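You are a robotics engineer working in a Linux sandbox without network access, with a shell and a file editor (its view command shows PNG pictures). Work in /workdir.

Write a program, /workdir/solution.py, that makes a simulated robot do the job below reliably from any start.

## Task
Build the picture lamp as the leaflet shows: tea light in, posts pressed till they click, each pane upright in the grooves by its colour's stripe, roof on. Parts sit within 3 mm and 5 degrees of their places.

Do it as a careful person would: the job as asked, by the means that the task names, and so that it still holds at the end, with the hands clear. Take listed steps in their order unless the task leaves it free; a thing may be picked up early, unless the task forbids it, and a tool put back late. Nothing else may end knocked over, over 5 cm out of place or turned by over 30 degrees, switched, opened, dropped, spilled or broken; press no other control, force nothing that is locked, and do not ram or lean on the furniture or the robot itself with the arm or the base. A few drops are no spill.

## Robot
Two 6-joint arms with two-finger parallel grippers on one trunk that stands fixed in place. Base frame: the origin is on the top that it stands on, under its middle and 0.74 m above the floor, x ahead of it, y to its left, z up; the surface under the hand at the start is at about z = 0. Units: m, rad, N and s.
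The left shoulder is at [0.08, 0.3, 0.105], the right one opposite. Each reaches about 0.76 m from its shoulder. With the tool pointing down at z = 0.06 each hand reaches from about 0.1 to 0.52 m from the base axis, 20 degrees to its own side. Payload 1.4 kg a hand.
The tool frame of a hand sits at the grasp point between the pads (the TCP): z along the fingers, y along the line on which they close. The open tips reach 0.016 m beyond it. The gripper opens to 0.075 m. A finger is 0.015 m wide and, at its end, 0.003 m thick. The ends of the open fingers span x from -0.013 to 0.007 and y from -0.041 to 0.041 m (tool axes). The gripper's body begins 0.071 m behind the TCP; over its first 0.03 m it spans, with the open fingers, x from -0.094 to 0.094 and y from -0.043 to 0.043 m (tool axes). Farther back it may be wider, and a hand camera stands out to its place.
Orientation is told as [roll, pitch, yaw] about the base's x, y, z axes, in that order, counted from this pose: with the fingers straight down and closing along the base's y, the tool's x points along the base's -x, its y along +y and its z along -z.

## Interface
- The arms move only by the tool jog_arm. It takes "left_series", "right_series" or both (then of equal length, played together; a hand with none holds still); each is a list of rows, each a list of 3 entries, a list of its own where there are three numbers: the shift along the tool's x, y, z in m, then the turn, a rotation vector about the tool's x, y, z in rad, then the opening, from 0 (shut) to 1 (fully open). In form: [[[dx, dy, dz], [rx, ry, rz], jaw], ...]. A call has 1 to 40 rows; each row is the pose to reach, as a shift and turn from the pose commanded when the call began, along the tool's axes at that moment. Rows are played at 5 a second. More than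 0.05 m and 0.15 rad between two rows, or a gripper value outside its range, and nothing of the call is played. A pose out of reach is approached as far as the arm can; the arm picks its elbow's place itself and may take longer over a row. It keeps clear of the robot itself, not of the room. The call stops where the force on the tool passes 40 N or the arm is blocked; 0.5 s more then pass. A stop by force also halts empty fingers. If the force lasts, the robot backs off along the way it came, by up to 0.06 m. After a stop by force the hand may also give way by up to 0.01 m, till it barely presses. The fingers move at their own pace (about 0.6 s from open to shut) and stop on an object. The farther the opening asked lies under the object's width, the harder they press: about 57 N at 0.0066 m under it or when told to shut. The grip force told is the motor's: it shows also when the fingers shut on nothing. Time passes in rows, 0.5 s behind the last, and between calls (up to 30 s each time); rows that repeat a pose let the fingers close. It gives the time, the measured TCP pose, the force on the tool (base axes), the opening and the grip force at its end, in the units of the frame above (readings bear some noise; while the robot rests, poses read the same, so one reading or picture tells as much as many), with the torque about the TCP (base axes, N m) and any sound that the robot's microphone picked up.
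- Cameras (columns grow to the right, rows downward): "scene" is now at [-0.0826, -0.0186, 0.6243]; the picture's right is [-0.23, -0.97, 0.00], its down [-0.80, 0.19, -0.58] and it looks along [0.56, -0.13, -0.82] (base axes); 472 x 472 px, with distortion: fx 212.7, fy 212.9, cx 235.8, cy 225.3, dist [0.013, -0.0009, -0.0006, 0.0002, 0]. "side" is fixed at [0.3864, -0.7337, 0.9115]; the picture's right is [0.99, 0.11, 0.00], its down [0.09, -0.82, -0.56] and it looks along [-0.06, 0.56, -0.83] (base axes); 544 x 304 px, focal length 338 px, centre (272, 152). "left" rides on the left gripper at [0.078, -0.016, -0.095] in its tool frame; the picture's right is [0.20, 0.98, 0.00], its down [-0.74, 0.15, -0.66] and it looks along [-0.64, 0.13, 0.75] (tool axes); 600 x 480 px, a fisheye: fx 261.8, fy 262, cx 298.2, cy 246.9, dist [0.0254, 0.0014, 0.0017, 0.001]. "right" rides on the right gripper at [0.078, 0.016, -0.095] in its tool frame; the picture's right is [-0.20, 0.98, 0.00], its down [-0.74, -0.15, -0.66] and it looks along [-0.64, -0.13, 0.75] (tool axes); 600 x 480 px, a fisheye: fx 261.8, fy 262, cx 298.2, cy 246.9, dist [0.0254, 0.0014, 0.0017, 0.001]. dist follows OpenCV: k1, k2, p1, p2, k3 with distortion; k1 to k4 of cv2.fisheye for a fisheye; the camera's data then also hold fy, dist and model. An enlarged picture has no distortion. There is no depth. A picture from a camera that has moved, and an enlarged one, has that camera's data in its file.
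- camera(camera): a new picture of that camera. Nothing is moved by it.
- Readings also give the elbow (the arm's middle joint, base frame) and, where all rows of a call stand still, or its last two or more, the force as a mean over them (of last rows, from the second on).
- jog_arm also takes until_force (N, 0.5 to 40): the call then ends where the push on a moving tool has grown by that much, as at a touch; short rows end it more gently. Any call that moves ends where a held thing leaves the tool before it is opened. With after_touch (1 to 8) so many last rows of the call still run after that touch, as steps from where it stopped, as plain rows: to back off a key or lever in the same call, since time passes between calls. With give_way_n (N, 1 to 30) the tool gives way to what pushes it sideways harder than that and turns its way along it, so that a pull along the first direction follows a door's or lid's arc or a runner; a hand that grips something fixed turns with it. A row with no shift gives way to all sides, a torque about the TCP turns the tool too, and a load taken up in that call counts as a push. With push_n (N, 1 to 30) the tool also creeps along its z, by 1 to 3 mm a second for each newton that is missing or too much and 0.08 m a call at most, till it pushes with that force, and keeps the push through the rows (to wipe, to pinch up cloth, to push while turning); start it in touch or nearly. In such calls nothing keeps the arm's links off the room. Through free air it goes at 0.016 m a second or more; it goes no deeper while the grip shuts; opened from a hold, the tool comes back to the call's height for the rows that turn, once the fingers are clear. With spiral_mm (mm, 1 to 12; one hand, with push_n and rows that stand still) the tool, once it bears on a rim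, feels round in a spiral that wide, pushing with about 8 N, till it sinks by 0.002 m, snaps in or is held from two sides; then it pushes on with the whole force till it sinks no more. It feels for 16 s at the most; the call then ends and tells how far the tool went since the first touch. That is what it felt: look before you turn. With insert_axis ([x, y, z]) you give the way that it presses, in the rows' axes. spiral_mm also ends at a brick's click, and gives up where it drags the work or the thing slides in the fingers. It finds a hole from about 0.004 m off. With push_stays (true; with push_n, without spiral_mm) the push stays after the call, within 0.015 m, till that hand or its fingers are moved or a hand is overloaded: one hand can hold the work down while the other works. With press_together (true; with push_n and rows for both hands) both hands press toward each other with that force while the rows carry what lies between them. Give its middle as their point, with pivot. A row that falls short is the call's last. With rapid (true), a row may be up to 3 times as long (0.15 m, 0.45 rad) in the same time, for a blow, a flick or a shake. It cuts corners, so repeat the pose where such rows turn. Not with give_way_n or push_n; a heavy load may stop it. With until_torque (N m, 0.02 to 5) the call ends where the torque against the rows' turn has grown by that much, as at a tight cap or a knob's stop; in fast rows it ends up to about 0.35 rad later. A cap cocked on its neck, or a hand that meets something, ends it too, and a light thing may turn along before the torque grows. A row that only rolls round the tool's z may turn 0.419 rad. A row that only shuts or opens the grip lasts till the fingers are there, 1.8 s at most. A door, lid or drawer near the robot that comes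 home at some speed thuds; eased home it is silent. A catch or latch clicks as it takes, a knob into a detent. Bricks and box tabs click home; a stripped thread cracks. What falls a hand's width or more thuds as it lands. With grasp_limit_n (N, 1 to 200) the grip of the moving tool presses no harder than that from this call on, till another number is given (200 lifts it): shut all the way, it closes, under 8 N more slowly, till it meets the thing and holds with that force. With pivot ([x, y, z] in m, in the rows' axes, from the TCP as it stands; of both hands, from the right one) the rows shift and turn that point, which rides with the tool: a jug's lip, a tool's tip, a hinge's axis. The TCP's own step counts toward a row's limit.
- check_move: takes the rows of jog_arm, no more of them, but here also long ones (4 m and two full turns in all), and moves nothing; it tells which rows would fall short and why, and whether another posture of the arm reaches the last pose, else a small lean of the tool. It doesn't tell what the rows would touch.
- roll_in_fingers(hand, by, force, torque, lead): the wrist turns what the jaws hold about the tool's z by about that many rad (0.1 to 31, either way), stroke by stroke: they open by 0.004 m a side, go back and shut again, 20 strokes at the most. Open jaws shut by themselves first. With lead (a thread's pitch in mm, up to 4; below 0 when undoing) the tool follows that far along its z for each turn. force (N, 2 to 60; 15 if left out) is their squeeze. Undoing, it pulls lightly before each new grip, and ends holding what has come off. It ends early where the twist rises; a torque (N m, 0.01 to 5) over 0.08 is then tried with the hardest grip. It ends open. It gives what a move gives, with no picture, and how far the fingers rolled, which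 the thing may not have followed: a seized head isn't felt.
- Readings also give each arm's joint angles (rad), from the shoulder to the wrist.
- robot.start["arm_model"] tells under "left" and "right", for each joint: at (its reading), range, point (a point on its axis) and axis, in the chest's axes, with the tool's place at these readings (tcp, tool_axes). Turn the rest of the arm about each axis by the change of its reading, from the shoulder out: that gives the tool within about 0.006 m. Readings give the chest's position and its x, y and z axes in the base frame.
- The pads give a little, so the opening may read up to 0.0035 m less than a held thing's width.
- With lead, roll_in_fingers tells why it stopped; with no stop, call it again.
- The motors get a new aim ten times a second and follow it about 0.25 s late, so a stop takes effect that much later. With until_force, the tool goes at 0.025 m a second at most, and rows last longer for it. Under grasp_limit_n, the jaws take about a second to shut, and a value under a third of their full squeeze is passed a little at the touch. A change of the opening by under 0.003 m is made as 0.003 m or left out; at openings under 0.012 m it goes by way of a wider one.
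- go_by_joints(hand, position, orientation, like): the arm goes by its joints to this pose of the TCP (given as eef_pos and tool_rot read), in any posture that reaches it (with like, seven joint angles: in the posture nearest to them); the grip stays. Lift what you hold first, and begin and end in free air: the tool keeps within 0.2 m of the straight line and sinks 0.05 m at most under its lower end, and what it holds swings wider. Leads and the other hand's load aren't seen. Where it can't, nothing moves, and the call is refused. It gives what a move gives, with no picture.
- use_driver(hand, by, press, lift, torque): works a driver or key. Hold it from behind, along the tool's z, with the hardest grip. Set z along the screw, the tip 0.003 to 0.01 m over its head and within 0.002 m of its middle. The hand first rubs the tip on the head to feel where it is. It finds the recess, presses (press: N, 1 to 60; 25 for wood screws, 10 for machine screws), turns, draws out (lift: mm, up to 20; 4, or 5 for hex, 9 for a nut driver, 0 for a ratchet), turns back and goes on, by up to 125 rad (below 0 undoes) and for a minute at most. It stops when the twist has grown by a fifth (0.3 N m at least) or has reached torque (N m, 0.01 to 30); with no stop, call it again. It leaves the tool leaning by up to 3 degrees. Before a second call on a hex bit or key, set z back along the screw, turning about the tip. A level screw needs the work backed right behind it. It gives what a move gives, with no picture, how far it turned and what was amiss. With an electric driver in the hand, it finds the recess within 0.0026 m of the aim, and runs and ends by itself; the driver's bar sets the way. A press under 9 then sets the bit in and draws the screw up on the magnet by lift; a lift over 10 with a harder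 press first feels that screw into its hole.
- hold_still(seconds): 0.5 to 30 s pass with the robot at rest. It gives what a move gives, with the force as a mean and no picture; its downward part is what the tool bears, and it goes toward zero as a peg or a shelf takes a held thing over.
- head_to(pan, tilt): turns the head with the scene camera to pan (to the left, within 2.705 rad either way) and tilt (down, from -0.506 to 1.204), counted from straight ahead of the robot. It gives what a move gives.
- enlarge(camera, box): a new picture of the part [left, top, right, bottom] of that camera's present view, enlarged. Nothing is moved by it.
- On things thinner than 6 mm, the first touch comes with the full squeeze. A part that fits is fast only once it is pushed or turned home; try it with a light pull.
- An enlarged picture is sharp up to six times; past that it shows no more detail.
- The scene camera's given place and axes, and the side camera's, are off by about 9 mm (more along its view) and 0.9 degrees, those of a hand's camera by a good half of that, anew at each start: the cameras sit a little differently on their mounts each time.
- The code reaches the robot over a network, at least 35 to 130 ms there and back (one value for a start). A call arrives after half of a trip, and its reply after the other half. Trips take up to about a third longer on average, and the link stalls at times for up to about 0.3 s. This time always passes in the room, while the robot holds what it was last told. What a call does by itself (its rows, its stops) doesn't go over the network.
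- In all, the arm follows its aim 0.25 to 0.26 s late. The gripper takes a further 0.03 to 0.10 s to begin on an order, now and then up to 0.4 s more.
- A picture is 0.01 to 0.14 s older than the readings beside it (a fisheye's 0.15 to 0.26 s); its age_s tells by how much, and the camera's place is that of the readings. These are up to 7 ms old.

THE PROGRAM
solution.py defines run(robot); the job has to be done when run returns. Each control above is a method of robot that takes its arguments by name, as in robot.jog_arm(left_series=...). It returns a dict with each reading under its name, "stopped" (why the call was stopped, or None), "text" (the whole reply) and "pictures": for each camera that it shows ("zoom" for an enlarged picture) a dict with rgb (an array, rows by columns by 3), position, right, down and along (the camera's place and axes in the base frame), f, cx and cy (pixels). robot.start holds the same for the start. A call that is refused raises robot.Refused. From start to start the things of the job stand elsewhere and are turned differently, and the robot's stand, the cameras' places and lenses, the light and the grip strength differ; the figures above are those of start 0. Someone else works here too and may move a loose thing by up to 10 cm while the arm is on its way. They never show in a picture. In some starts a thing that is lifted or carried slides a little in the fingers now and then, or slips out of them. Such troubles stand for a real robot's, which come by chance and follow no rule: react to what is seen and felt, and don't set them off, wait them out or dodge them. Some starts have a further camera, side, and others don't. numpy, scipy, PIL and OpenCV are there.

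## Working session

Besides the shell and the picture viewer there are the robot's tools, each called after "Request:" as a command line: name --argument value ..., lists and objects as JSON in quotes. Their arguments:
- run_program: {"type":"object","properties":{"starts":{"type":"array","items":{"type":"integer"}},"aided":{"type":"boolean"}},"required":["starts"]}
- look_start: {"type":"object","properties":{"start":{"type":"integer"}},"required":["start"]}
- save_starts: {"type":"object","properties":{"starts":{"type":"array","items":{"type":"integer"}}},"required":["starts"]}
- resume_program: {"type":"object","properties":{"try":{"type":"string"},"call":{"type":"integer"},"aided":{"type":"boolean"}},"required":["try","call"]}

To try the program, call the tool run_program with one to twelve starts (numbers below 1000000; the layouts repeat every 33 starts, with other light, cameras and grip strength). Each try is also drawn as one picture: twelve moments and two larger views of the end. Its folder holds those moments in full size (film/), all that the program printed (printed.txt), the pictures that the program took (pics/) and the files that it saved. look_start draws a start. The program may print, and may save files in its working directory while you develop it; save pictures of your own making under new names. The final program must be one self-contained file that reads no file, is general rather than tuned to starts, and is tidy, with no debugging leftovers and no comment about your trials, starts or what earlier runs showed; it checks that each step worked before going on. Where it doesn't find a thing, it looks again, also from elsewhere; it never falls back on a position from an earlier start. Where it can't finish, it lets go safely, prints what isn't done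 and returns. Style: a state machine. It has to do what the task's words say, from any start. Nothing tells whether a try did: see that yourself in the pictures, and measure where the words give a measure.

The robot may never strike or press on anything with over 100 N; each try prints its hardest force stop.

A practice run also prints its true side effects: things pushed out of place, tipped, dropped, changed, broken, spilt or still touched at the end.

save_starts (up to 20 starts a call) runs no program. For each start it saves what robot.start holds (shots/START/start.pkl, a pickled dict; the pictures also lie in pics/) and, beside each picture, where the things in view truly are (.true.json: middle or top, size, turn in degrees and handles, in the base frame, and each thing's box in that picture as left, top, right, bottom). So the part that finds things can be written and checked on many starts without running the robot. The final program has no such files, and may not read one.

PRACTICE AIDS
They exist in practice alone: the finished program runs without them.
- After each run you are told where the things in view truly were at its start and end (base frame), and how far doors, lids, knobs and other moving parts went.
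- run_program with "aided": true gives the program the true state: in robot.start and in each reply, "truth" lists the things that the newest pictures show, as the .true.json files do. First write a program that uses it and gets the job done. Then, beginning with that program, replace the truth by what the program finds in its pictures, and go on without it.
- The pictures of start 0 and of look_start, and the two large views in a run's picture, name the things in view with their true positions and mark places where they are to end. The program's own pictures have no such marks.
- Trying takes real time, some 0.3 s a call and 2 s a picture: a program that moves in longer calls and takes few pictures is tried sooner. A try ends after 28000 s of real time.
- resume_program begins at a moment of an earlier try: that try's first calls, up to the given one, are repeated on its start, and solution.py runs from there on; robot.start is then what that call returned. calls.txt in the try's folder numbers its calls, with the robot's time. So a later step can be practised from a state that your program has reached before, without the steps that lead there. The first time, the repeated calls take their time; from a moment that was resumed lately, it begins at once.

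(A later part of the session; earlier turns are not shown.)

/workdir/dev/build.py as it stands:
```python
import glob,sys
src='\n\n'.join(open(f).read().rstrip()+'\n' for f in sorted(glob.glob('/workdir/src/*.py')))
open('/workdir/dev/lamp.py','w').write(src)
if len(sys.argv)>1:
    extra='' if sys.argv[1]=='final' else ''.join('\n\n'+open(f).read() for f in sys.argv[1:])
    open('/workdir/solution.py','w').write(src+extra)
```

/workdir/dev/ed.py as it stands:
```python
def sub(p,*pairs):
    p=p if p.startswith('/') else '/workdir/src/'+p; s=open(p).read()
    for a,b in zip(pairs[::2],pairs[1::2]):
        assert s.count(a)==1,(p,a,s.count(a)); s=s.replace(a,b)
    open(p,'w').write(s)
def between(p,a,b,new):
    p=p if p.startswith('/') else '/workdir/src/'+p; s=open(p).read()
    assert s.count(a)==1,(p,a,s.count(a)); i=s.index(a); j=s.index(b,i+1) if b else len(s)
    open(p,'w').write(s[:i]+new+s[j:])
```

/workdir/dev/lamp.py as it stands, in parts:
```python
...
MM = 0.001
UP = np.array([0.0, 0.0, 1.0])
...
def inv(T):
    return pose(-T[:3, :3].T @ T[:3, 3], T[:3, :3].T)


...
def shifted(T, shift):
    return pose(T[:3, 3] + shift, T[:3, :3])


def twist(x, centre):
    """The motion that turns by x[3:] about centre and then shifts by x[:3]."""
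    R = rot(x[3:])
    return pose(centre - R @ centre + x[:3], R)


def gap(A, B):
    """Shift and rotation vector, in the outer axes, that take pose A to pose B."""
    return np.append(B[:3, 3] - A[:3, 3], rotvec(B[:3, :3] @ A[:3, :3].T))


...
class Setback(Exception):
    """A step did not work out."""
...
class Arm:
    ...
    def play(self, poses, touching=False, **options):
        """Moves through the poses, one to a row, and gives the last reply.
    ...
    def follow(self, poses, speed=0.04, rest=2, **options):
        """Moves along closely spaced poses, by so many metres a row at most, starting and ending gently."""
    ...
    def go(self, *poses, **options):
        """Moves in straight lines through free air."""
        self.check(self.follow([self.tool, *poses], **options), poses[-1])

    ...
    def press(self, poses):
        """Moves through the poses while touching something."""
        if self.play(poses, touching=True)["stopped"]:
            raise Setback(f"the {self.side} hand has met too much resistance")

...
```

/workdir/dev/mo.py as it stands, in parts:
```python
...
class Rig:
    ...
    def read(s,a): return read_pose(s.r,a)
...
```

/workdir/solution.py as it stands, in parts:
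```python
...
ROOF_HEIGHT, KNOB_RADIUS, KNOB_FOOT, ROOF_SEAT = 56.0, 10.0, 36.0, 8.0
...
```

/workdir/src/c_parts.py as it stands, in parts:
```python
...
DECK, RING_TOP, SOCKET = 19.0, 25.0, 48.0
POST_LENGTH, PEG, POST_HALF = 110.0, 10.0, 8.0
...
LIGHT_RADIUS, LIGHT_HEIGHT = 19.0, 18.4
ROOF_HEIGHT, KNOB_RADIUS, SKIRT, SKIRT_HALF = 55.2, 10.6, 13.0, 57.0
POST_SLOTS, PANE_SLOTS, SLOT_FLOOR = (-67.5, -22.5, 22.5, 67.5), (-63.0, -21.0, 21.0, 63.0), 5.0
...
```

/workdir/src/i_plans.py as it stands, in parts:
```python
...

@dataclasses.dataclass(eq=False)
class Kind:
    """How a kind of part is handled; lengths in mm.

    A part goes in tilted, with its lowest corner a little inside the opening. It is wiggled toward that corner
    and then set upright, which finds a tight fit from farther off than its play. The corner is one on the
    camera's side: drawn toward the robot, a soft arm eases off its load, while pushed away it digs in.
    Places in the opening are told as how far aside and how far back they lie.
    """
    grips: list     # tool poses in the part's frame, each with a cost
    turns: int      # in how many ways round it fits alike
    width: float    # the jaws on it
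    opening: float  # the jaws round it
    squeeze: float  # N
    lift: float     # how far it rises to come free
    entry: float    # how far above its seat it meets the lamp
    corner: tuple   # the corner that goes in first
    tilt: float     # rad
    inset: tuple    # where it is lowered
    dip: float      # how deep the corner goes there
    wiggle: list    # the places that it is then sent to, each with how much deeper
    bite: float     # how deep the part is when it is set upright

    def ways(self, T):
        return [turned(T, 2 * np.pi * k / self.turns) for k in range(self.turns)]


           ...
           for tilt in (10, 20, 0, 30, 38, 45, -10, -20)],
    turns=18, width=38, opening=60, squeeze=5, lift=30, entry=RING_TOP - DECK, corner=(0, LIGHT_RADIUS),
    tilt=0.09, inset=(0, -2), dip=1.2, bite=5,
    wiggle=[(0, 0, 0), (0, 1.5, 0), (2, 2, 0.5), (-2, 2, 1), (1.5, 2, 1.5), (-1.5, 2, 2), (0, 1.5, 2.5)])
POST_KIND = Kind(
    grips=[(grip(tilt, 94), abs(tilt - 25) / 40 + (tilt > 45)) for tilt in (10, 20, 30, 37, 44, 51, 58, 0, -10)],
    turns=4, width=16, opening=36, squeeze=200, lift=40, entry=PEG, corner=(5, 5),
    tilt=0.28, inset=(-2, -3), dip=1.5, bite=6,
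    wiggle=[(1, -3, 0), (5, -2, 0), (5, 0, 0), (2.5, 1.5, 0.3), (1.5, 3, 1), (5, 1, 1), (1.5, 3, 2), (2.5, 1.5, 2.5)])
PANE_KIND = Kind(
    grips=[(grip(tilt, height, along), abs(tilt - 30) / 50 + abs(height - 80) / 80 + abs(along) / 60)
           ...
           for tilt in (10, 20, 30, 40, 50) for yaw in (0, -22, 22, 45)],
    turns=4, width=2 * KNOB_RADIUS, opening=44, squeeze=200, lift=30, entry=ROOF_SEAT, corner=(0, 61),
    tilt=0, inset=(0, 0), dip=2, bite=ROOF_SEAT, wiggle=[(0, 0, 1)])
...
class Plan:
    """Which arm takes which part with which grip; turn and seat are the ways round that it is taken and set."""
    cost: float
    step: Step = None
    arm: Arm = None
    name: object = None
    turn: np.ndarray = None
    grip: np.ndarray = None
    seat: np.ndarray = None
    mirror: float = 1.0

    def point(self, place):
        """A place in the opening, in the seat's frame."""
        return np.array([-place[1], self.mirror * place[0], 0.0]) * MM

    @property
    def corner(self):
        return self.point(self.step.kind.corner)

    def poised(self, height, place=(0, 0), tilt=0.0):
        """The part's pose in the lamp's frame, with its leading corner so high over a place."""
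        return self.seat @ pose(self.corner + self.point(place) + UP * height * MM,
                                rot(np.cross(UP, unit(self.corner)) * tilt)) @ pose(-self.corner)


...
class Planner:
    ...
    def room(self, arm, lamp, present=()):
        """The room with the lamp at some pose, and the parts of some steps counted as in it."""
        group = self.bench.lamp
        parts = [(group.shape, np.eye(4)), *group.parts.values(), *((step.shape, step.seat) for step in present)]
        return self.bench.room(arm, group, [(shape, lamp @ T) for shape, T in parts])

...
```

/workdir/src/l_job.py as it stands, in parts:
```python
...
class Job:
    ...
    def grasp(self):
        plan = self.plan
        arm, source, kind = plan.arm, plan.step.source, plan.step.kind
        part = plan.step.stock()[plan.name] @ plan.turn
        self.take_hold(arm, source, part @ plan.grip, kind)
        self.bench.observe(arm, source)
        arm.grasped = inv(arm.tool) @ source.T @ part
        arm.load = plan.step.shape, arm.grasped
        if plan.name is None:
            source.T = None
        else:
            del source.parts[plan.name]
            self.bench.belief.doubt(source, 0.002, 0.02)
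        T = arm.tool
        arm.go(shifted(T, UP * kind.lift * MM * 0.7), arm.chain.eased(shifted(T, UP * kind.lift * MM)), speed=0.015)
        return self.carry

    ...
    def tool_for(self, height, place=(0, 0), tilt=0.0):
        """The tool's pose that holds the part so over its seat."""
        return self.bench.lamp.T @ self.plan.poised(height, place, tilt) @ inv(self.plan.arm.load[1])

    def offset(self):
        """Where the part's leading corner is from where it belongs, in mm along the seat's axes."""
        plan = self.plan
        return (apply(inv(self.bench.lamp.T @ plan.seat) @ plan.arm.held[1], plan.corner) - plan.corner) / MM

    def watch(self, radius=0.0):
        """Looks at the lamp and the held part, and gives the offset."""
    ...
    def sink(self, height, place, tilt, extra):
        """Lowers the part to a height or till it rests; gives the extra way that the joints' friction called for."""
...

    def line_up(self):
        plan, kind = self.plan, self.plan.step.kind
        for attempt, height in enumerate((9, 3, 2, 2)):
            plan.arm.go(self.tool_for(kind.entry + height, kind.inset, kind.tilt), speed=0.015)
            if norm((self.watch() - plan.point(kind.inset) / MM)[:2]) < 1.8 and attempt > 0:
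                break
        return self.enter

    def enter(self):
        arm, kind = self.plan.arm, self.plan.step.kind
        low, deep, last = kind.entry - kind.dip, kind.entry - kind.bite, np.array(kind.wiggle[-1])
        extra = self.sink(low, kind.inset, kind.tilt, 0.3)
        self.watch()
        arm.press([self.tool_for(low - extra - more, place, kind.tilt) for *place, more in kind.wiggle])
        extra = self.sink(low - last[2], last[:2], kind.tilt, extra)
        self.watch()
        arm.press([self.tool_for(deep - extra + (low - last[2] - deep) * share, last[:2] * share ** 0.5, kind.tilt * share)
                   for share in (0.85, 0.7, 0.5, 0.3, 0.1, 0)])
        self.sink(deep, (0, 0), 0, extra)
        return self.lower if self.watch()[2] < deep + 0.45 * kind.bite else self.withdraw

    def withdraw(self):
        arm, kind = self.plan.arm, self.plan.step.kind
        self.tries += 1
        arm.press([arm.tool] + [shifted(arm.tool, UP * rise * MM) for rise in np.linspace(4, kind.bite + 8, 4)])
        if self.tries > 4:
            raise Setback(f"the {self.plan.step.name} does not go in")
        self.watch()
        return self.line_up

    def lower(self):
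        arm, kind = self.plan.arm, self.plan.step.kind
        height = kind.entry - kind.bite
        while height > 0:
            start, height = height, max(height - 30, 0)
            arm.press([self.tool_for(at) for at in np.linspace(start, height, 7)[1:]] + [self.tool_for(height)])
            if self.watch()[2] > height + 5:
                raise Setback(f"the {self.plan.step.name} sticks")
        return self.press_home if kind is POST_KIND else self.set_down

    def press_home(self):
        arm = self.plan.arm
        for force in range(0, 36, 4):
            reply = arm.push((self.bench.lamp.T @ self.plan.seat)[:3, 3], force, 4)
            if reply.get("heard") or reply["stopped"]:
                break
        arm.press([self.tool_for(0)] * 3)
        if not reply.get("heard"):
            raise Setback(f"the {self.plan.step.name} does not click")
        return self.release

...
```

```bash
cd /workdir && cat dev/aid.py dev/hook.py dev/replay.py dev/ed.py dev/plan_all.py dev/cp.py; ls runs; df -h /workdir | tail -1
```

```text
exec(open('/workdir/dev/truth.py').read())
def _fill(self,st):
    g,others=truth_groups(saved_truth(st%33)); b=self.bench
    b.others=others+([(LEAFLET,g['leaflet'])] if 'leaflet' in g else [])
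    stripes=[BLUE,GREEN,YELLOW,RED]
    b.lamp.shape=base_shape(stripes)
    for grp,n in zip(b.groups,'lamp light posts panes roof'.split()): grp.T=g[n]
    b.posts.parts={k:(POST,pose([x*MM,0,SLOT_FLOOR*MM])) for k,x in enumerate(POST_SLOTS)}
    b.panes.parts={c:(PANES[c],pose([0,y*MM,SLOT_FLOOR*MM])) for c,y in zip([BLUE,YELLOW,RED,GREEN],PANE_SLOTS)}
    self.list_steps(stripes)
def _survey(self):
    import os
    _fill(self,int(os.getcwd().split('start')[-1].split('_')[0]))
    return self.choose
Job.survey=_survey
# ---- development only: traces
import os as _os, pickle as _pickle, time as _time
np.set_printoptions(precision=1,suppress=True,linewidth=200)
_os.makedirs('fits',exist_ok=True)
_log=open('trace.txt','w',buffering=1); _S=dict(n=0,pic=0,time=0,call=0,truth=None,tag='')
def trace(*a): print('%5.0f c%03d'%(_S['time'],_S['call']),*a,file=_log)
def _six(g): return '[%5.1f %5.1f %5.1f | %4.1f %4.1f %4.1f]'%(*(g[:3]*1000),*np.degrees(g[3:]))
class _Robot:
    def __init__(s,r): s._r=r; s.start=r.start; s.Refused=r.Refused; _S['truth']=r.start.get('truth')
    def __getattr__(s,name):
        f=getattr(s._r,name)
        def g(**k):
            r=f(**k); _S['call']+=1; _S['time']=r.get('time_s',_S['time'])
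            if r.get('truth'): _S['truth']=r['truth']
            if name=='jog_arm':
                side=[a for a in SIDES if a+'_series' in k][0]
                o={a:b for a,b in k.items() if 'series' not in a}
                ex={a:b for a,b in r.items() if not a.startswith(('left_','right_','chest','head','time_s','pictures','text','truth')) and b is not None}
                ex={a:str(b)[:60] for a,b in ex.items() if not a.startswith('stopped in') and 'joints allow' not in a}
                if o or ex: trace('   jog',side,len(k[side+'_series']),o,'F',r[side+'_force'],'open',r[side+'_opening'],ex)
            return r
        return g
_Picture=Picture; _os.makedirs('raw',exist_ok=True)
class Picture(_Picture):
    def __init__(s,data,white):
        super().__init__(data,white); _S['pic']+=1; s.number=_S['pic']
        _pickle.dump(({**data,'rgb':cv2.imencode('.jpg',data['rgb'][:,:,::-1],[cv2.IMWRITE_JPEG_QUALITY,97,cv2.IMWRITE_JPEG_SAMPLING_FACTOR,cv2.IMWRITE_JPEG_SAMPLING_FACTOR_444])[1]},white),open('raw/%03d.pkl'%s.number,'wb'))
_Fit=Fit
class Fit(_Fit):
    def __init__(s,pictures,camera,bodies,spread,screens=(),*a,**k):
        super().__init__(pictures,camera,bodies,spread,screens,*a,**k)
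        _S['n']+=1; p=pictures[0]
        trace('   fit',_S['n'],'sup %.2f/%d'%(s.support,s.count),_six(gap(pose(apply(inv(s.motion),s.centre)),s.motion@pose(apply(inv(s.motion),s.centre)))),'sd',np.sqrt(np.diag(np.linalg.inv(s.information+np.eye(6))))[:3]*1000,np.round(s.shares,2).tolist() if len(bodies)>1 else '')
        ims=[]
        for p in pictures:
            im=(np.clip(p.rgb/1.3,0,1)**0.6*255).astype('u1')[:,:,::-1].copy()
            e=Edges([(sh,s.motion@T) for sh,T in bodies],camera[:3,3],screens)
            for q,o in zip(np.clip(p.pixels(apply(inv(camera),e.points)),-1e4,1e4),e.outline): cv2.circle(im,(int(q[0]*16),int(q[1]*16)),9 if p.model is None else 3,(255,0,255) if o else (255,255,0),-1,cv2.LINE_AA,4)
            cv2.putText(im,'%d c%d %.2f'%(_S['n'],_S['call'],s.support),(4,14),0,0.5,(0,0,255),1)
            ims.append(np.pad(im,((0,600-len(im)),(0,0),(0,0))))
        cv2.imwrite('fits/%03d.jpg'%_S['n'],np.hstack(ims),[cv2.IMWRITE_JPEG_QUALITY,85])
        names={id(v):n for n,v in globals().items() if isinstance(v,Shape)}
        names.update({id(v):f'PANES[{c}]' for c,v in PANES.items()}); names.update({id(v):f'FINGERS[{c}]' for c,v in FINGERS.items()})
        nm=lambda bs:[(names.get(id(sh),'BASE'),T) for sh,T in bs]
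        _pickle.dump(dict(call=_S['call'],camera=camera,bodies=nm(bodies),screens=nm(screens),spread=spread,a=a,k=k,motion=s.motion,pics=[p.number for p in pictures],truth=_S['truth']),open('fits/%03d.pkl'%_S['n'],'wb'))
_upd=Belief.update
def _update(s,arm,group,*a):
    seen=inv(arm.tool)@a[0]; q=arm.posture
    m=_upd(s,arm,group,*a); trace('   kf',arm.side,group.name,'chi %.1f'%m,'off',np.degrees(arm.errors[:6]),'slop',_six(arm.errors[6:]),'at',group.T[:2,3]*1000,'%.1f'%np.degrees(heading(group.T)))
    _pickle.dump((arm.side,group.name,q,seen,a[1:],arm.load is not None),_looks); _looks.flush()
    return m
_looks=open('looks.pkl','wb')
Belief.update=_update

class _Pk(_pickle.Pickler):
    def persistent_id(s,o):
        if isinstance(o,_Robot): return 'robot'
        if isinstance(o,(Shape,Kind)):
            for n,v in globals().items():
                if v is o: return n
            for c,v in PANES.items():
                if v is o: return 'PANES[%d]'%c
class _Un(_pickle.Unpickler):
    def persistent_load(s,n): return _S['robot'] if n=='robot' else eval(n)
    def find_class(s,m,n): return globals()[n] if n in ('Job','Bench','Arm','Group','Belief','Step','Plan','Shape','Lens','Picture','Head','Chain') else super().find_class(m,n)
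import sys as _sys, types as _types
def _wrap(name):
    f=getattr(Job,name)
    def g(s,*a,**k):
        try:
            _sys.modules.setdefault(Job.__module__,_types.ModuleType('m')).__dict__.update({n:v for n,v in globals().items() if isinstance(v,type)})
            os_=_os.makedirs('cp',exist_ok=True); f_=open('cp/%04d_%s.pkl'%(_S['call'],name),'wb'); _Pk(f_).dump((s,name,_S['call'])); f_.close()
        except Exception as e: trace('no checkpoint',repr(e))
        p=s.plan
        trace('==',name,*([p.step.name,p.arm.side,'tilt %.0f'%np.degrees(lean_of(p.grip@pose(R=DOWN))),'z %.0f'%(p.grip[2,3]*1000),'cost %.2f'%p.cost] if name=='reach' else []))
        return f(s,*a,**k)
    setattr(Job,name,g)
for _n in 'prepare survey choose take_bearings reach grasp carry line_up enter withdraw lower press_home set_down release inspect turn_lamp finish recover give_up review put_back'.split():
    if hasattr(Job,_n): _wrap(_n)
_watch=Job.watch
def _w(s,*a,**k):
    r=_watch(s,*a,**k); arm=s.plan.arm; g=gap(np.eye(4),inv(s.bench.lamp.T@s.plan.seat)@arm.held[1]); R=(s.bench.lamp.T@s.plan.seat)[:3,:3].T
    trace('watch',r,'rot',np.degrees(g[3:]),'F',R@arm.force,'lag',R@gap(arm.reading,arm.command)[:3]*1000,'inhand',_six(gap(inv(s.plan.grip),arm.load[1])),'open %.1f'%(arm.opening*1000))
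    return r
Job.watch=_w
_run=run
def run(robot):
    t=_time.process_time(); _S['robot']=_Robot(robot)
    try:
        if robot.start.get('time_s',0)>0.5:
            job,name,_S['call']=_Un(open(open('/workdir/dev/resume.txt').read().strip(),'rb')).load()
            Job.__new__=lambda c,r: job; Job.__init__=lambda s,r: None; Job.prepare=lambda s: getattr(job,name)
        _run(_S['robot'])
    except Exception as e:
        import traceback; trace(traceback.format_exc()); print('DEV',repr(e))
    finally: trace('cpu',_time.process_time()-t)
# replays first looks with perturbed priors
exec(open('/workdir/dev/cp.py').read())
BASE=base_shape([BLUE,GREEN,YELLOW,RED]); rng=np.random.default_rng(0)
class A: load=None
class Bf:
    def age(s,a): pass
    def update(s,arm,g,seen,c,i): s.seen=seen
_F=Fit; last=[]
class Fit(_F):
    def __init__(s,*a,**k): super().__init__(*a,**k); last.append(s)
stats=collections.defaultdict(list)
for run in sorted(sum((glob.glob('/workdir/runs/'+a) for a in sys.argv[1:]),[])):
    run=run.split('/')[-1]; ds=[pickle.load(open(f,'rb')) for f in sorted(glob.glob('/workdir/runs/'+run+'/fits/*.pkl'))]
    for d,e in zip(ds,ds[1:]):
        if not (d['a'] and d['a'][0]==COARSE) or d['call']!=e['call']: continue
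        name=d['bodies'][0][0]; T0=d['bodies'][0][1]; T=e['motion']@e['bodies'][0][1]; p=raw(run,d['pics'][0])
        fix=levelled(T)@inv(T); sc=moved([(eval(n),X) for n,X in d['screens']],fix); cam=fix@d['camera']; T=levelled(T)
        out=[]
        for size in (0,1,1,2,2):
            g=Group(name,eval(name),None,{k:(eval(n),inv(T0)@X) for k,(n,X) in enumerate(d['bodies'][1:])})
            a=rng.random()*6.3; r=[0,rng.uniform(.005,.03),rng.uniform(.05,.1)][size]
            g.T=twist(np.array([r*np.cos(a),r*np.sin(a),0,0,0,rng.uniform(-1,1)*[0,.1,.35][size]]),T[:3,3])@T
            err=twist(rng.normal(size=6)*[0,0,.003,.01,.01,0]*(size>0),T[:3,3])
            arm=A(); arm.camera=err@cam; arm.picture=lambda: p; arm.hand_bodies=lambda: moved(sc,err)
            b=Bench.__new__(Bench); b.belief=Bf(); b.belief.sighted={arm}; b.groups=[]; b.light=g if name=='TEA_LIGHT' else None
            try:
                b.observe(arm,g,radius=.04); S=b.belief.seen; o=norm((S-err@T)[:3,3])*1000
                ps=Pattern(moved(g.bodies(),S@inv(g.T)),arm.camera[:3,3],arm.hand_bodies()).scores(p,arm.camera,np.eye(4)[None])[0]
                out.append('%5.1f s%.2f/%3d p%.2f'%(o,last[-1].support,last[-1].count,ps)); res='ok' if o<4 else 'WRONG'
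                stats[name,res].append((last[-1].support,ps))
            except Lost: out.append('  lost s%.2f       '%last[-1].support); res='lost'
            stats[name,size,res].append((0,0))
            if res=='WRONG' or res=='lost' and size<2: out[-1]+='!'
        if '!' in ''.join(out): print(run,d['call'],name,' | '.join(out),flush=True)
for k in sorted(stats,key=str): print(k,len(stats[k]),np.percentile(stats[k],[0,10,50,100],axis=0).T.round(2).tolist() if len(k)==2 else '')
def sub(p,*pairs):
    p=p if p.startswith('/') else '/workdir/src/'+p; s=open(p).read()
    for a,b in zip(pairs[::2],pairs[1::2]):
        assert s.count(a)==1,(p,a,s.count(a)); s=s.replace(a,b)
    open(p,'w').write(s)
def between(p,a,b,new):
    p=p if p.startswith('/') else '/workdir/src/'+p; s=open(p).read()
    assert s.count(a)==1,(p,a,s.count(a)); i=s.index(a); j=s.index(b,i+1) if b else len(s)
    open(p,'w').write(s[:i]+new+s[j:])
import os,sys,pickle,time; sys.path.insert(0,'/workdir/dev')
exec(open('/workdir/dev/lamp.py').read()); exec(open('/workdir/dev/aid.py').read())
class R:
    start=pickle.load(open('/workdir/shots/0/start.pkl','rb'))
for st in map(int,sys.argv[1:]) if sys.argv[1:] else range(33):
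    job=Job(R); _fill(job,st); b=job.bench; b.belief.sighted=set(b.arms)
    for a in b.arms: a.errors[3]=np.radians(float(os.environ.get('WP',0)))
    pass; out=[]; t=time.time()
    for _ in range(16):
        try: state=job.choose()
        except Setback as e: out.append('FAIL '+str(e)); break
        if state==job.finish: break
        if state==job.turn_lamp:
            p=job.plan; b.lamp.T=turned(b.lamp.T,job.goal_turn); b.out=p.arm
            out.append('TURN%+.0f(%s%.1f)'%(np.degrees(job.goal_turn),p.arm.side[0],p.cost)); continue
        p=job.plan; b.out=p.arm; b.lamp.parts[p.step.name]=(p.step.shape,p.seat)
        if p.name is None: p.step.source.T=None
        else: del p.step.source.parts[p.name]
        out.append('%s:%s%.0f%s/%.1f'%(p.step.name[0].upper() if p.step.kind is not PANE_KIND else p.step.name[0],p.arm.side[0],np.degrees(lean_of(p.grip@pose(R=DOWN))),'z%.0f'%(p.grip[2,3]*1000) if p.step.kind is PANE_KIND and abs(p.grip[2,3]-.08)>.001 else '',p.cost))
    print('%2d'%st,*out,'%.0fs'%(time.time()-t),flush=True)
# exec this: gives cp(path) -> job (offline)
import os,sys,glob,pickle; os.environ['OMP_NUM_THREADS']='1'; os.environ['OPENBLAS_NUM_THREADS']='1'; sys.path.insert(0,'/workdir/dev')
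exec(open('/workdir/dev/lamp.py').read())
np.set_printoptions(precision=2,suppress=True,linewidth=200)
class _Un(pickle.Unpickler):
    def persistent_load(s,n): return None if n=='robot' else eval(n)
    def find_class(s,m,n): return globals()[n] if n in globals() and isinstance(globals()[n],type) and 'numpy' not in m else super().find_class(m,n)
def cp(p): return _Un(open(sorted(glob.glob('/workdir/runs/'+p+'*'))[0],'rb')).load()[0]
def raw(run,n):
    data,white=pickle.load(open(f'/workdir/runs/{run}/raw/{n:03d}.pkl','rb')); data=dict(data,rgb=cv2.imdecode(data['rgb'],1)[:,:,::-1].copy()); return Picture(data,white)
def fitrec(run,n): return pickle.load(open(f'/workdir/runs/{run}/fits/{n:03d}.pkl','rb'))
def six(g): return '[%5.1f %5.1f %5.1f | %4.1f %4.1f %4.1f]'%(*(g[:3]*1000),*np.degrees(g[3:]))
from mont import mont
def draw(pic,cam,bodies,screens=(),text=''):
    im=(np.clip(pic.rgb/1.3,0,1)**0.6*255).astype('u1')[:,:,::-1].copy()
    if bodies:
        e=Edges(bodies,cam[:3,3],screens)
        for q,o in zip(np.clip(pic.pixels(apply(inv(cam),e.points)),-1e4,1e4),e.outline): cv2.circle(im,(int(q[0]*16),int(q[1]*16)),9 if pic.model is None else 3,(255,0,255) if o else (255,255,0),-1,cv2.LINE_AA,4)
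    cv2.putText(im,text,(4,14),0,0.5,(0,0,255),1); return im
def save(ims,c=3): cv2.imwrite('/workdir/out/a.png',mont(ims,c))
003_start9
004_start8
005_start9
006_start22
007_start14
007_start16
007_start18
007_start2
007_start26
007_start5
008_start8
009_start26
009_start32
010_start8
010_start9
011_start30
011_start9
012_start26
012_start32
013_start32
013_start8
014_start2
015_start2
016_start32
016_start8
017_start16
017_start2
017_start26
018_start2
019_start2
020_start16
020_start2
020_start26
021_start22
021_start26
021_start9
022_start22
022_start32
022_start9
023_start16
023_start2
023_start26
024_start16
024_start2
024_start26
025_start16
025_start26
025_start5
026_start16
026_start26
026_start5
/dev/vda        252G  2.9G   79G   4% /
```

```bash
cd /workdir && cat > /tmp/e.py <<'EOF'
exec(open('/workdir/dev/ed.py').read())
between('i_plans.py','    """How a kind of part is handled; lengths in mm.','    grips: list','''    """How a kind of part is handled; lengths in mm.

    A part with a chamfered foot goes in upright and is wiggled on its way down. Any other goes in tilted, with
    its lowest corner where it has room. It is wiggled toward that corner and then set upright, which finds a
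    tight fit from farther off than its play. Places in the opening are told as how far aside and how far
    toward the camera they lie.
    """
''')
between('i_plans.py','    turns=18, width=38','POST_KIND = Kind(','''    turns=18, width=38, opening=60, squeeze=5, lift=30, entry=RING_TOP - DECK, corner=(0, 0),
    tilt=0, inset=(0, 0), dip=1.5, bite=5,
    wiggle=[(2, 0, 0), (0, 2, 0.3), (-2, 0, 0.6), (0, -2, 0.9), (2, 0, 1.2), (0, 2, 1.5), (-1.5, 0, 1.8), (0, 0, 2)])
''')
between('i_plans.py','    turns=4, width=16','PANE_KIND = Kind(','''    turns=4, width=16, opening=36, squeeze=200, lift=40, entry=PEG, corner=(0, 0),
    tilt=0, inset=(0, 0), dip=2, bite=6,
    wiggle=[(2, 0, 0), (0, 2, 0.3), (-2, 0, 0.6), (0, -2, 0.9), (2, 0, 1.2), (0, 2, 1.5), (-1.5, 0, 1.8), (0, 0, 2)])
''')
between('i_plans.py','    turns=4, width=2 * KNOB_RADIUS','\n\n@dataclasses.dataclass(eq=False)\nclass Step','''    turns=4, width=2 * KNOB_RADIUS, opening=44, squeeze=200, lift=30, entry=ROOF_SEAT, corner=(SKIRT_HALF, SKIRT_HALF),
    tilt=0.1, inset=(3, 3), dip=4, bite=7,
    wiggle=[(1, 1, 0), (-1.5, 0, 0), (0, -1.5, 0.3), (-2, -2, 0.6), (-2, -2, 1)])
''')
sub('c_parts.py','ROOF_HEIGHT, KNOB_RADIUS, SKIRT, SKIRT_HALF = 55.2, 10.6, 13.0, 57.0','ROOF_HEIGHT, KNOB_RADIUS, SKIRT, SKIRT_HALF, ROOF_SEAT = 55.2, 10.6, 13.0, 57.0, 10.0')
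sub('l_job.py','''        arm.grasped = inv(arm.tool) @ source.T @ part
''','''        miss = gap(np.eye(4), inv(arm.tool) @ source.T @ part @ plan.grip)
        arm.grasped = twist(miss * [1, 0, 1, 0, 1, 0], np.zeros(3)) @ inv(plan.grip)
''')
between('l_job.py','    def line_up(self):','    def press_home(self):','''    def line_up(self):
        plan, kind = self.plan, self.plan.step.kind
        for attempt, height in enumerate((9, 3, 2.5, 2.5, 2.5, 2.5)):
            plan.arm.go(self.tool_for(kind.entry + height, kind.inset, kind.tilt), speed=0.015)
            if abs(plan.place(self.watch()) - kind.inset).max() < 1.2 and attempt > 0:
                break
        return self.enter

    def enter(self):
        plan, kind = self.plan, self.plan.step.kind
        low, deep = kind.entry - kind.dip, kind.entry - kind.bite
        extra = self.sink(low, kind.inset, kind.tilt, 0.3)
        miss = np.clip(plan.place(self.watch()) - kind.inset, -3, 3)
        wiggle = np.array(kind.wiggle) - np.append(0.6 * miss, 0)
        plan.arm.press([self.tool_for(low - extra - more, place, kind.tilt) for *place, more in wiggle])
        place, height = wiggle[-1, :2], low - wiggle[-1, 2]
        extra = self.sink(height, place, kind.tilt, extra)
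        self.watch()
        plan.arm.press([self.tool_for(deep - extra + (height - deep) * share, place * share ** 0.5, kind.tilt * share)
                        for share in (0.85, 0.7, 0.5, 0.3, 0.1, 0)])
        self.sink(deep, (0, 0), 0, extra)
        return self.lower if self.watch()[2] < deep + 0.4 * kind.bite else self.withdraw

    def withdraw(self):
        arm, kind = self.plan.arm, self.plan.step.kind
        self.tries += 1
        arm.follow([arm.tool, shifted(arm.tool, UP * (kind.entry + 9 - self.offset()[2]) * MM)], 0.008, touching=True)
        if self.tries > 4:
            raise Setback(f"the {self.plan.step.name} does not go in")
        self.watch()
        return self.line_up

    def lower(self):
        arm, kind = self.plan.arm, self.plan.step.kind
        height, stride = kind.entry - kind.bite, 8
        while height > 0:
            start, height, stride = height, max(height - stride, 0), min(2 * stride, 32)
            arm.press([self.tool_for(at) for at in np.linspace(start, height, 7)[1:]] + [self.tool_for(height)])
            if self.watch()[2] > height + 5:
                return self.withdraw
        return self.press_home if kind is POST_KIND else self.set_down

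''')
sub('i_plans.py','''    @property
    def corner(self):''','''    def place(self, offset):
        """The place in the opening that lies so many mm along the seat's axes."""
        return np.array([self.mirror * offset[1], -offset[0]])

    @property
    def corner(self):''')
EOF
python3 /tmp/e.py && python3 dev/build.py dev/aid.py dev/hook.py && (time python3 dev/replay.py '025_*' '026_*') 2>&1 | tail -60
```

```text
025_start16 88 POST_HOLDER   2.2 s1.00/120 p0.80 |   2.2 s1.00/120 p0.80 |   2.2 s1.00/120 p0.81 |  46.5 s0.84/ 99 p0.64! |   lost s0.18       
025_start26 45 POST_HOLDER   1.9 s0.99/141 p0.85 |   1.9 s0.99/141 p0.85 |   1.9 s0.99/141 p0.85 |   lost s0.21        |  30.9 s0.60/159 p0.71!
025_start26 354 PANE_HOLDER   lost s0.52       ! |   lost s0.52       ! |   lost s0.52       ! |   lost s0.20        |   lost s0.06       
025_start26 361 PANE_HOLDER   lost s0.53       ! |   lost s0.52       ! |   lost s0.53       ! |   lost s0.12        |   lost s0.06       
025_start5 45 POST_HOLDER   0.8 s1.00/143 p0.77 |   0.8 s1.00/144 p0.77 |   0.8 s1.00/143 p0.77 |  45.6 s0.55/150 p0.68! |  45.8 s0.57/148 p0.70!
025_start5 86 POST_HOLDER   2.0 s0.98/ 93 p0.74 |   2.0 s0.98/ 93 p0.74 |   2.1 s0.98/ 93 p0.74 |  46.2 s0.81/ 63 p0.60! |   lost s0.29       
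025_start5 189 POST_HOLDER   2.1 s1.00/140 p0.78 |   2.1 s1.00/140 p0.78 |   2.1 s1.00/140 p0.78 |   lost s0.19        |  11.0 s0.83/129 p0.71!
026_start5 55 POST_HOLDER   1.0 s0.99/144 p0.79 |   1.0 s0.99/144 p0.79 |   1.0 s0.99/144 p0.79 |   lost s0.43        |  43.7 s0.63/148 p0.66!
('BASE', 'ok') 21 [[0.92, 0.92, 1.0, 1.0], [0.65, 0.65, 0.88, 0.89]]
('BASE', 0, 'ok') 7 
('BASE', 1, 'ok') 14 
('BASE', 2, 'lost') 14 
('PANE_HOLDER', 'ok') 12 [[0.8, 0.81, 0.89, 0.92], [0.63, 0.65, 0.7, 0.84]]
('PANE_HOLDER', 0, 'lost') 2 
('PANE_HOLDER', 0, 'ok') 4 
('PANE_HOLDER', 1, 'lost') 4 
('PANE_HOLDER', 1, 'ok') 8 
('PANE_HOLDER', 2, 'lost') 12 
('POST_HOLDER', 'WRONG') 7 [[0.55, 0.56, 0.63, 0.84], [0.6, 0.63, 0.68, 0.71]]
('POST_HOLDER', 'ok') 36 [[0.93, 0.97, 0.99, 1.0], [0.71, 0.74, 0.8, 0.88]]
('POST_HOLDER', 0, 'ok') 12 
('POST_HOLDER', 1, 'ok') 24 
('POST_HOLDER', 2, 'WRONG') 7 
('POST_HOLDER', 2, 'lost') 17 
('ROOF', 'ok') 4 [[0.99, 0.99, 0.99, 0.99], [0.81, 0.81, 0.81, 0.81]]
('ROOF', 0, 'ok') 1 
('ROOF', 1, 'ok') 2 
('ROOF', 2, 'lost') 1 
('ROOF', 2, 'ok') 1 
('TEA_LIGHT', 'ok') 12 [[0.9, 0.92, 0.95, 0.98], [0.84, 0.84, 0.85, 0.87]]
('TEA_LIGHT', 0, 'ok') 4 
('TEA_LIGHT', 1, 'ok') 8 
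('TEA_LIGHT', 2, 'lost') 8 

real	1m1.232s
user	0m59.203s
sys	0m1.327s
```

```bash
cd /workdir && (time WP=3 OMP_NUM_THREADS=1 python3 dev/plan_all.py) 2>&1 | tail -40
```

```text
 0 T:r10/0.3 P:r20/0.1 P:r20/0.1 P:r20/0.2 P:r20/0.2 y:r30/0.1 b:r30/0.1 TURN-24(r0.1) g:r30z64/0.6 r:r30/0.4 R:r30/0.1 3s
 1 T:r10/0.3 P:l20/0.4 P:l20/0.1 P:l20/0.1 P:l20/0.2 b:r30/0.3 y:r30/0.0 TURN-24(r0.1) r:l20/1.1 g:r40/0.6 R:l30/0.4 4s
 2 T:l20/1.7 P:l20/0.1 P:l20/0.1 P:l20/0.2 P:l20/0.1 y:l20z50/1.8 r:l30/0.1 g:l30/0.1 b:l30z64/0.7 R:l30/0.1 2s
 3 T:l10/0.3 P:l30/0.2 P:l20/0.2 P:l20/0.2 P:l10/0.4 b:r50z88/1.0 y:r30z64/0.3 TURN-24(r0.2) r:r50z88/0.7 g:r30z64/0.3 R:l30/0.4 4s
 4 T:r20/0.6 P:r44/0.5 P:r37/0.3 P:r30/0.1 P:r37/0.3 b:l40z64/0.8 y:l30/0.1 r:r30/0.4 g:r40/0.3 R:l40/0.6 1s
 5 T:l10/0.3 P:l20/0.2 P:l20/0.2 P:l20/0.2 P:l20/0.2 r:l30z64/0.7 b:l30/0.1 y:l30/0.1 g:l40z64/1.7 R:l30/0.1 1s
 6 T:r10/0.3 P:r20/0.1 P:r20/0.1 P:r30/0.2 P:r37/0.3 y:r30/0.1 b:r30/0.1 TURN-24(r0.1) g:r30/0.2 r:r30/0.1 R:r40/0.4 3s
 7 T:l10/0.3 P:l30/0.1 P:l30/0.1 P:l20/0.1 P:l20/0.1 y:l30/0.0 b:l30/0.0 r:r20/0.5 g:r30/0.0 R:l30/0.4 1s
 8 T:r10/0.3 P:r30/0.2 P:r20/0.2 P:r20/0.2 P:r37/0.4 TURN+24(r0.1) y:l58z91/1.1 b:l45z89/2.1 r:r30/0.5 g:r30/0.2 R:r50/0.7 3s
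 9 T:r10/0.3 P:r20/0.1 P:r30/0.1 P:r37/0.3 P:l20/0.4 r:r30/0.5 g:r30/0.2 TURN-24(r0.1) y:r30/0.4 b:r30/0.2 R:l30/0.4 3s
10 T:l10/0.3 P:l20/0.1 P:l20/0.1 P:l20/0.2 P:l10/0.4 TURN-48(l0.1) b:l30/0.3 y:l30/0.2 TURN+40(l0.2) g:l30z64/0.4 r:l30/0.1 R:l30/0.1 6s
11 T:l10/0.3 P:l20/0.2 P:l20/0.2 P:l20/0.2 P:l20/0.2 r:r50z88/0.9 b:r50z88/0.7 g:r30/0.0 y:r30/0.1 R:l30/0.4 1s
12 T:l10/0.3 P:l20/0.1 P:l20/0.1 P:l20/0.2 P:l20/0.2 y:r30/0.4 b:r30/0.1 TURN+24(r0.1) r:r50z88/1.1 g:r30/0.2 R:l30/0.4 5s
13 T:l10/0.3 P:l20/0.1 P:l20/0.1 P:l20/0.2 P:l20/0.2 b:l30/0.0 r:r30/0.4 g:r30/0.1 y:r30/0.2 R:l30/0.4 1s
14 T:l10/0.3 P:l30/0.1 P:l20/0.1 P:l20/0.1 P:l20/0.1 b:r30/0.4 y:r30/0.1 TURN-24(r0.1) r:r40z64/1.0 g:r30/0.1 R:l30/0.4 3s
15 T:l10/0.3 P:l20/0.1 P:l20/0.1 P:l20/0.2 P:l20/0.1 g:r30/0.3 r:r30/0.0 b:l30/0.6 y:l20z64/0.6 R:l30/0.3 1s
16 T:r10/0.3 P:r20/0.1 P:r20/0.1 P:r20/0.1 P:r10/0.4 TURN-40(r0.1) y:r30/0.3 b:r30/0.2 TURN+16(r0.2) r:r30/0.2 g:r30/0.2 R:r30/0.1 10s
17 T:r10/0.3 P:r30/0.1 P:r20/0.1 P:r20/0.1 P:r37/0.3 TURN-32(r0.2) y:r30/0.3 b:r30/0.2 TURN+8(r0.2) r:r30/0.2 g:r20/0.3 R:r40/0.4 6s
18 T:r10/0.3 P:l30/0.5 P:l30/0.2 P:l20/0.2 P:r20/0.5 b:r20z50/0.9 r:r30/0.1 g:r20/0.2 y:r20z50/1.3 R:r30/0.1 2s
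19 T:r10/0.3 P:r20/0.2 P:r20/0.2 P:r20/0.2 P:r20/0.2 g:r30/0.4 y:r30/0.3 b:r30/0.2 r:r30/0.2 R:r40/0.5 1s
20 T:l10/0.3 P:l20/0.1 P:l20/0.1 P:l20/0.2 P:l20/0.2 r:r50z88/0.8 g:r50z88/0.6 y:l30/0.4 b:l30/0.0 R:l30/0.1 1s
21 T:l10/0.3 P:l30/0.1 P:l20/0.1 P:l20/0.2 P:l20/0.2 r:l30/0.1 b:r20/0.9 g:l30/0.4 y:r30/0.3 R:l30/0.4 1s
22 T:r20/0.6 P:r44/0.6 P:r30/0.2 P:r37/0.4 P:l37/0.9 g:r40/0.7 r:r30/0.1 TURN-24(r0.2) b:r40/0.4 y:r30/0.1 R:l40/0.7 4s
23 T:l10/0.3 P:l20/0.2 P:l20/0.2 P:l20/0.2 P:l20/0.2 y:l30z64/0.4 g:l30/0.2 r:l30/0.1 b:l30z64/0.3 R:l30/0.2 1s
24 T:l10/0.3 P:l20/0.1 P:l20/0.1 P:l20/0.2 P:l20/0.1 y:l30z64/0.8 g:l30/0.1 r:l30/0.0 b:l30z64/0.7 R:l30/0.1 1s
25 T:r10/0.3 P:r30/0.1 P:r30/0.1 P:r20/0.1 P:r37/0.3 TURN-40(r0.2) y:r40/0.4 b:r30/0.1 TURN+16(r0.2) r:r30/0.1 g:r30/0.1 R:r40/0.4 8s
26 T:r10/0.3 P:r37/0.4 P:l20/0.4 P:l20/0.1 P:l20/0.1 y:r30/0.8 r:r30/0.2 b:l30z64/1.7 g:l40/0.2 R:l30/0.1 2s
27 T:r10/0.3 P:r20/0.1 P:r30/0.1 P:l20/0.5 P:l30/0.2 g:r30/0.5 r:r30/0.1 TURN+24(r0.1) y:r30/0.3 b:r30/0.2 R:r30/0.1 3s
28 T:l0/0.7 P:l20/0.1 P:l20/0.2 P:l20/0.2 P:l20/0.2 r:r58z91/1.0 g:r50z88/0.5 b:l30/0.4 y:l30/0.1 R:l30/0.1 1s
29 T:r10/0.3 P:r20/0.2 P:r20/0.1 P:r20/0.2 P:r20/0.2 b:l58z91/1.1 r:r30/0.6 g:r30/0.2 y:r20/0.4 R:r30/0.1 1s
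30 T:r10/0.8 P:r20/0.1 P:r20/0.1 P:r20/0.2 P:r20/0.2 b:r30z64/1.1 r:r30/0.1 g:r30/0.1 y:r30z64/0.6 R:r30/0.2 1s
31 T:r10/0.3 P:r20/0.1 P:r20/0.1 P:r20/0.2 P:r20/0.2 b:r40z64/2.1 r:r20/0.3 g:r30/0.2 y:r30z64/0.5 R:r30/0.1 1s
32 T:l10/0.3 P:l30/0.3 P:l30/0.2 P:l20/0.2 P:l20/0.2 b:l30/0.0 y:l30/0.0 g:l30z64/0.3 r:r30/0.3 R:l30/0.4 1s

real	1m29.504s
user	1m28.544s
sys	0m0.109s
```

Request:
run_program --starts '[26,16,5]' --aided true

```text
start 26: the program ran to its end; ended at 554 s after 490 calls; force stops 0; side effects: none; picture: runs/027_start26/film.png
truly, at the start (base frame, m): picture lamp base middle [0.197, 0.075, 0.013], turned 97.0 degrees; electric tea light middle [0.136, -0.048, 0.018], turned -45.0 degrees; red picture pane middle [0.382, -0.155, 0.054], turned -63.0 degrees; blue picture pane middle [0.309, -0.192, 0.054], turned -63.0 degrees; green picture pane middle [0.422, -0.135, 0.054], turned -63.0 degrees; yellow picture pane middle [0.347, -0.173, 0.054], turned -63.0 degrees; picture lamp roof middle [0.489, 0.113, 0.028], turned -19.0 degrees; corner post middle [0.346, 0.3, 0.06], turned -96.0 degrees; corner post middle [0.341, 0.255, 0.06], turned -96.0 degrees; corner post middle [0.336, 0.211, 0.06], turned -96.0 degrees; corner post middle [0.331, 0.166, 0.06], turned -96.0 degrees; post holder middle [0.339, 0.233, 0.015], turned -96.0 degrees; pane holder middle [0.364, -0.164, 0.012], turned -63.0 degrees; picture lamp leaflet middle [0.703, 0.087, 0.133], turned -89.0 degrees; snake plant middle [0.705, -0.578, 0.25], turned -71.0 degrees
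truly, at the end (base frame, m): picture lamp base middle [0.197, 0.075, 0.013], turned 97.0 degrees; electric tea light middle [0.197, 0.075, 0.037], turned -42.0 degrees; red picture pane middle [0.245, 0.081, 0.068], turned 97.0 degrees; blue picture pane middle [0.191, 0.122, 0.068], turned 7.0 degrees; green picture pane middle [0.149, 0.069, 0.068], turned -83.0 degrees; yellow picture pane middle [0.202, 0.027, 0.068], turned 7.0 degrees; picture lamp roof middle [0.197, 0.074, 0.138], turned -83.0 degrees; corner post middle [0.143, 0.117, 0.064], turned -173.0 degrees; corner post middle [0.25, 0.033, 0.064], turned -173.0 degrees; corner post middle [0.155, 0.022, 0.064], turned -173.0 degrees; corner post middle [0.239, 0.128, 0.064], turned -82.0 degrees; pane holder middle [0.364, -0.164, 0.012], turned -63.0 degrees; post holder middle [0.339, 0.233, 0.015], turned -96.0 degrees

start 16: the program ran to its end; ended at 548 s after 505 calls; force stops 0; side effects: none; picture: runs/027_start16/film.png
truly, at the start (base frame, m): picture lamp base middle [0.252, -0.229, 0.013], turned -160.0 degrees; electric tea light middle [0.324, -0.403, 0.018], turned -40.0 degrees; red picture pane middle [0.344, -0.552, 0.054], turned -102.0 degrees; blue picture pane middle [0.264, -0.536, 0.054], turned -102.0 degrees; green picture pane middle [0.388, -0.562, 0.054], turned -102.0 degrees; yellow picture pane middle [0.305, -0.544, 0.054], turned -102.0 degrees; picture lamp roof middle [0.505, -0.001, 0.028], turned -79.0 degrees; corner post middle [0.276, 0.11, 0.06], turned -108.0 degrees; corner post middle [0.261, 0.068, 0.06], turned -108.0 degrees; corner post middle [0.247, 0.025, 0.06], turned -108.0 degrees; corner post middle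 [0.233, -0.018, 0.06], turned -108.0 degrees; picture lamp leaflet middle [0.644, -0.309, 0.133], turned -85.0 degrees; pane holder middle [0.325, -0.548, 0.012], turned -102.0 degrees; post holder middle [0.254, 0.046, 0.015], turned -108.0 degrees; mug middle [0.714, 0.378, 0.048], turned 53.0 degrees
truly, at the end (base frame, m): picture lamp base middle [0.235, -0.231, 0.013], turned -139.0 degrees; electric tea light middle [0.234, -0.231, 0.037], turned 19.0 degrees; red picture pane middle [0.204, -0.195, 0.068], turned 41.0 degrees; blue picture pane middle [0.199, -0.263, 0.068], turned -49.0 degrees; green picture pane middle [0.266, -0.268, 0.068], turned 41.0 degrees; yellow picture pane middle [0.271, -0.199, 0.068], turned -49.0 degrees; picture lamp roof middle [0.236, -0.232, 0.138], turned -49.0 degrees; corner post middle [0.24, -0.164, 0.064], turned -139.0 degrees; corner post middle [0.303, -0.236, 0.064], turned -139.0 degrees; corner post middle [0.167, -0.226, 0.064], turned -139.0 degrees; corner post middle [0.23, -0.299, 0.064], turned -139.0 degrees

start 5: the program ran to its end; ended at 523 s after 508 calls; force stops 0; side effects: none; picture: runs/027_start5/film.png
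truly, at the start (base frame, m): picture lamp base middle [0.251, 0.16, 0.013], turned 22.0 degrees; electric tea light middle [0.065, 0.122, 0.018], turned -166.0 degrees; red picture pane middle [0.22, -0.17, 0.054], turned -124.0 degrees; blue picture pane middle [0.153, -0.125, 0.054], turned -124.0 degrees; green picture pane middle [0.257, -0.195, 0.054], turned -124.0 degrees; yellow picture pane middle [0.187, -0.148, 0.054], turned -124.0 degrees; picture lamp roof middle [0.496, 0.136, 0.028], turned -139.0 degrees; corner post middle [0.498, 0.345, 0.06], turned -136.0 degrees; corner post middle [0.465, 0.314, 0.06], turned -136.0 degrees; corner post middle [0.433, 0.283, 0.06], turned -136.0 degrees; corner post middle [0.4, 0.252, 0.06], turned -136.0 degrees; snake plant middle [0.026, -0.611, 0.25], turned -121.0 degrees; pane holder middle [0.204, -0.159, 0.012], turned -124.0 degrees; post holder middle [0.449, 0.299, 0.015], turned -136.0 degrees; picture lamp leaflet middle [0.513, -0.175, 0.133], turned -142.0 degrees
truly, at the end (base frame, m): picture lamp base middle [0.251, 0.16, 0.013], turned 22.0 degrees; electric tea light middle [0.252, 0.159, 0.037], turned -137.0 degrees; red picture pane middle [0.269, 0.115, 0.068], turned 22.0 degrees; blue picture pane middle [0.296, 0.178, 0.068], turned -68.0 degrees; green picture pane middle [0.233, 0.204, 0.068], turned -158.0 degrees; yellow picture pane middle [0.207, 0.141, 0.068], turned -68.0 degrees; picture lamp roof middle [0.252, 0.159, 0.138], turned -158.0 degrees; corner post middle [0.225, 0.097, 0.064], turned 112.0 degrees; corner post middle [0.189, 0.186, 0.064], turned 112.0 degrees; corner post middle [0.278, 0.222, 0.064], turned -68.0 degrees; corner post middle [0.314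, 0.133, 0.064], turned -158.0 degrees; picture lamp leaflet middle [0.513, -0.175, 0.133], turned -142.0 degrees; post holder middle [0.449, 0.299, 0.015], turned -136.0 degrees
```

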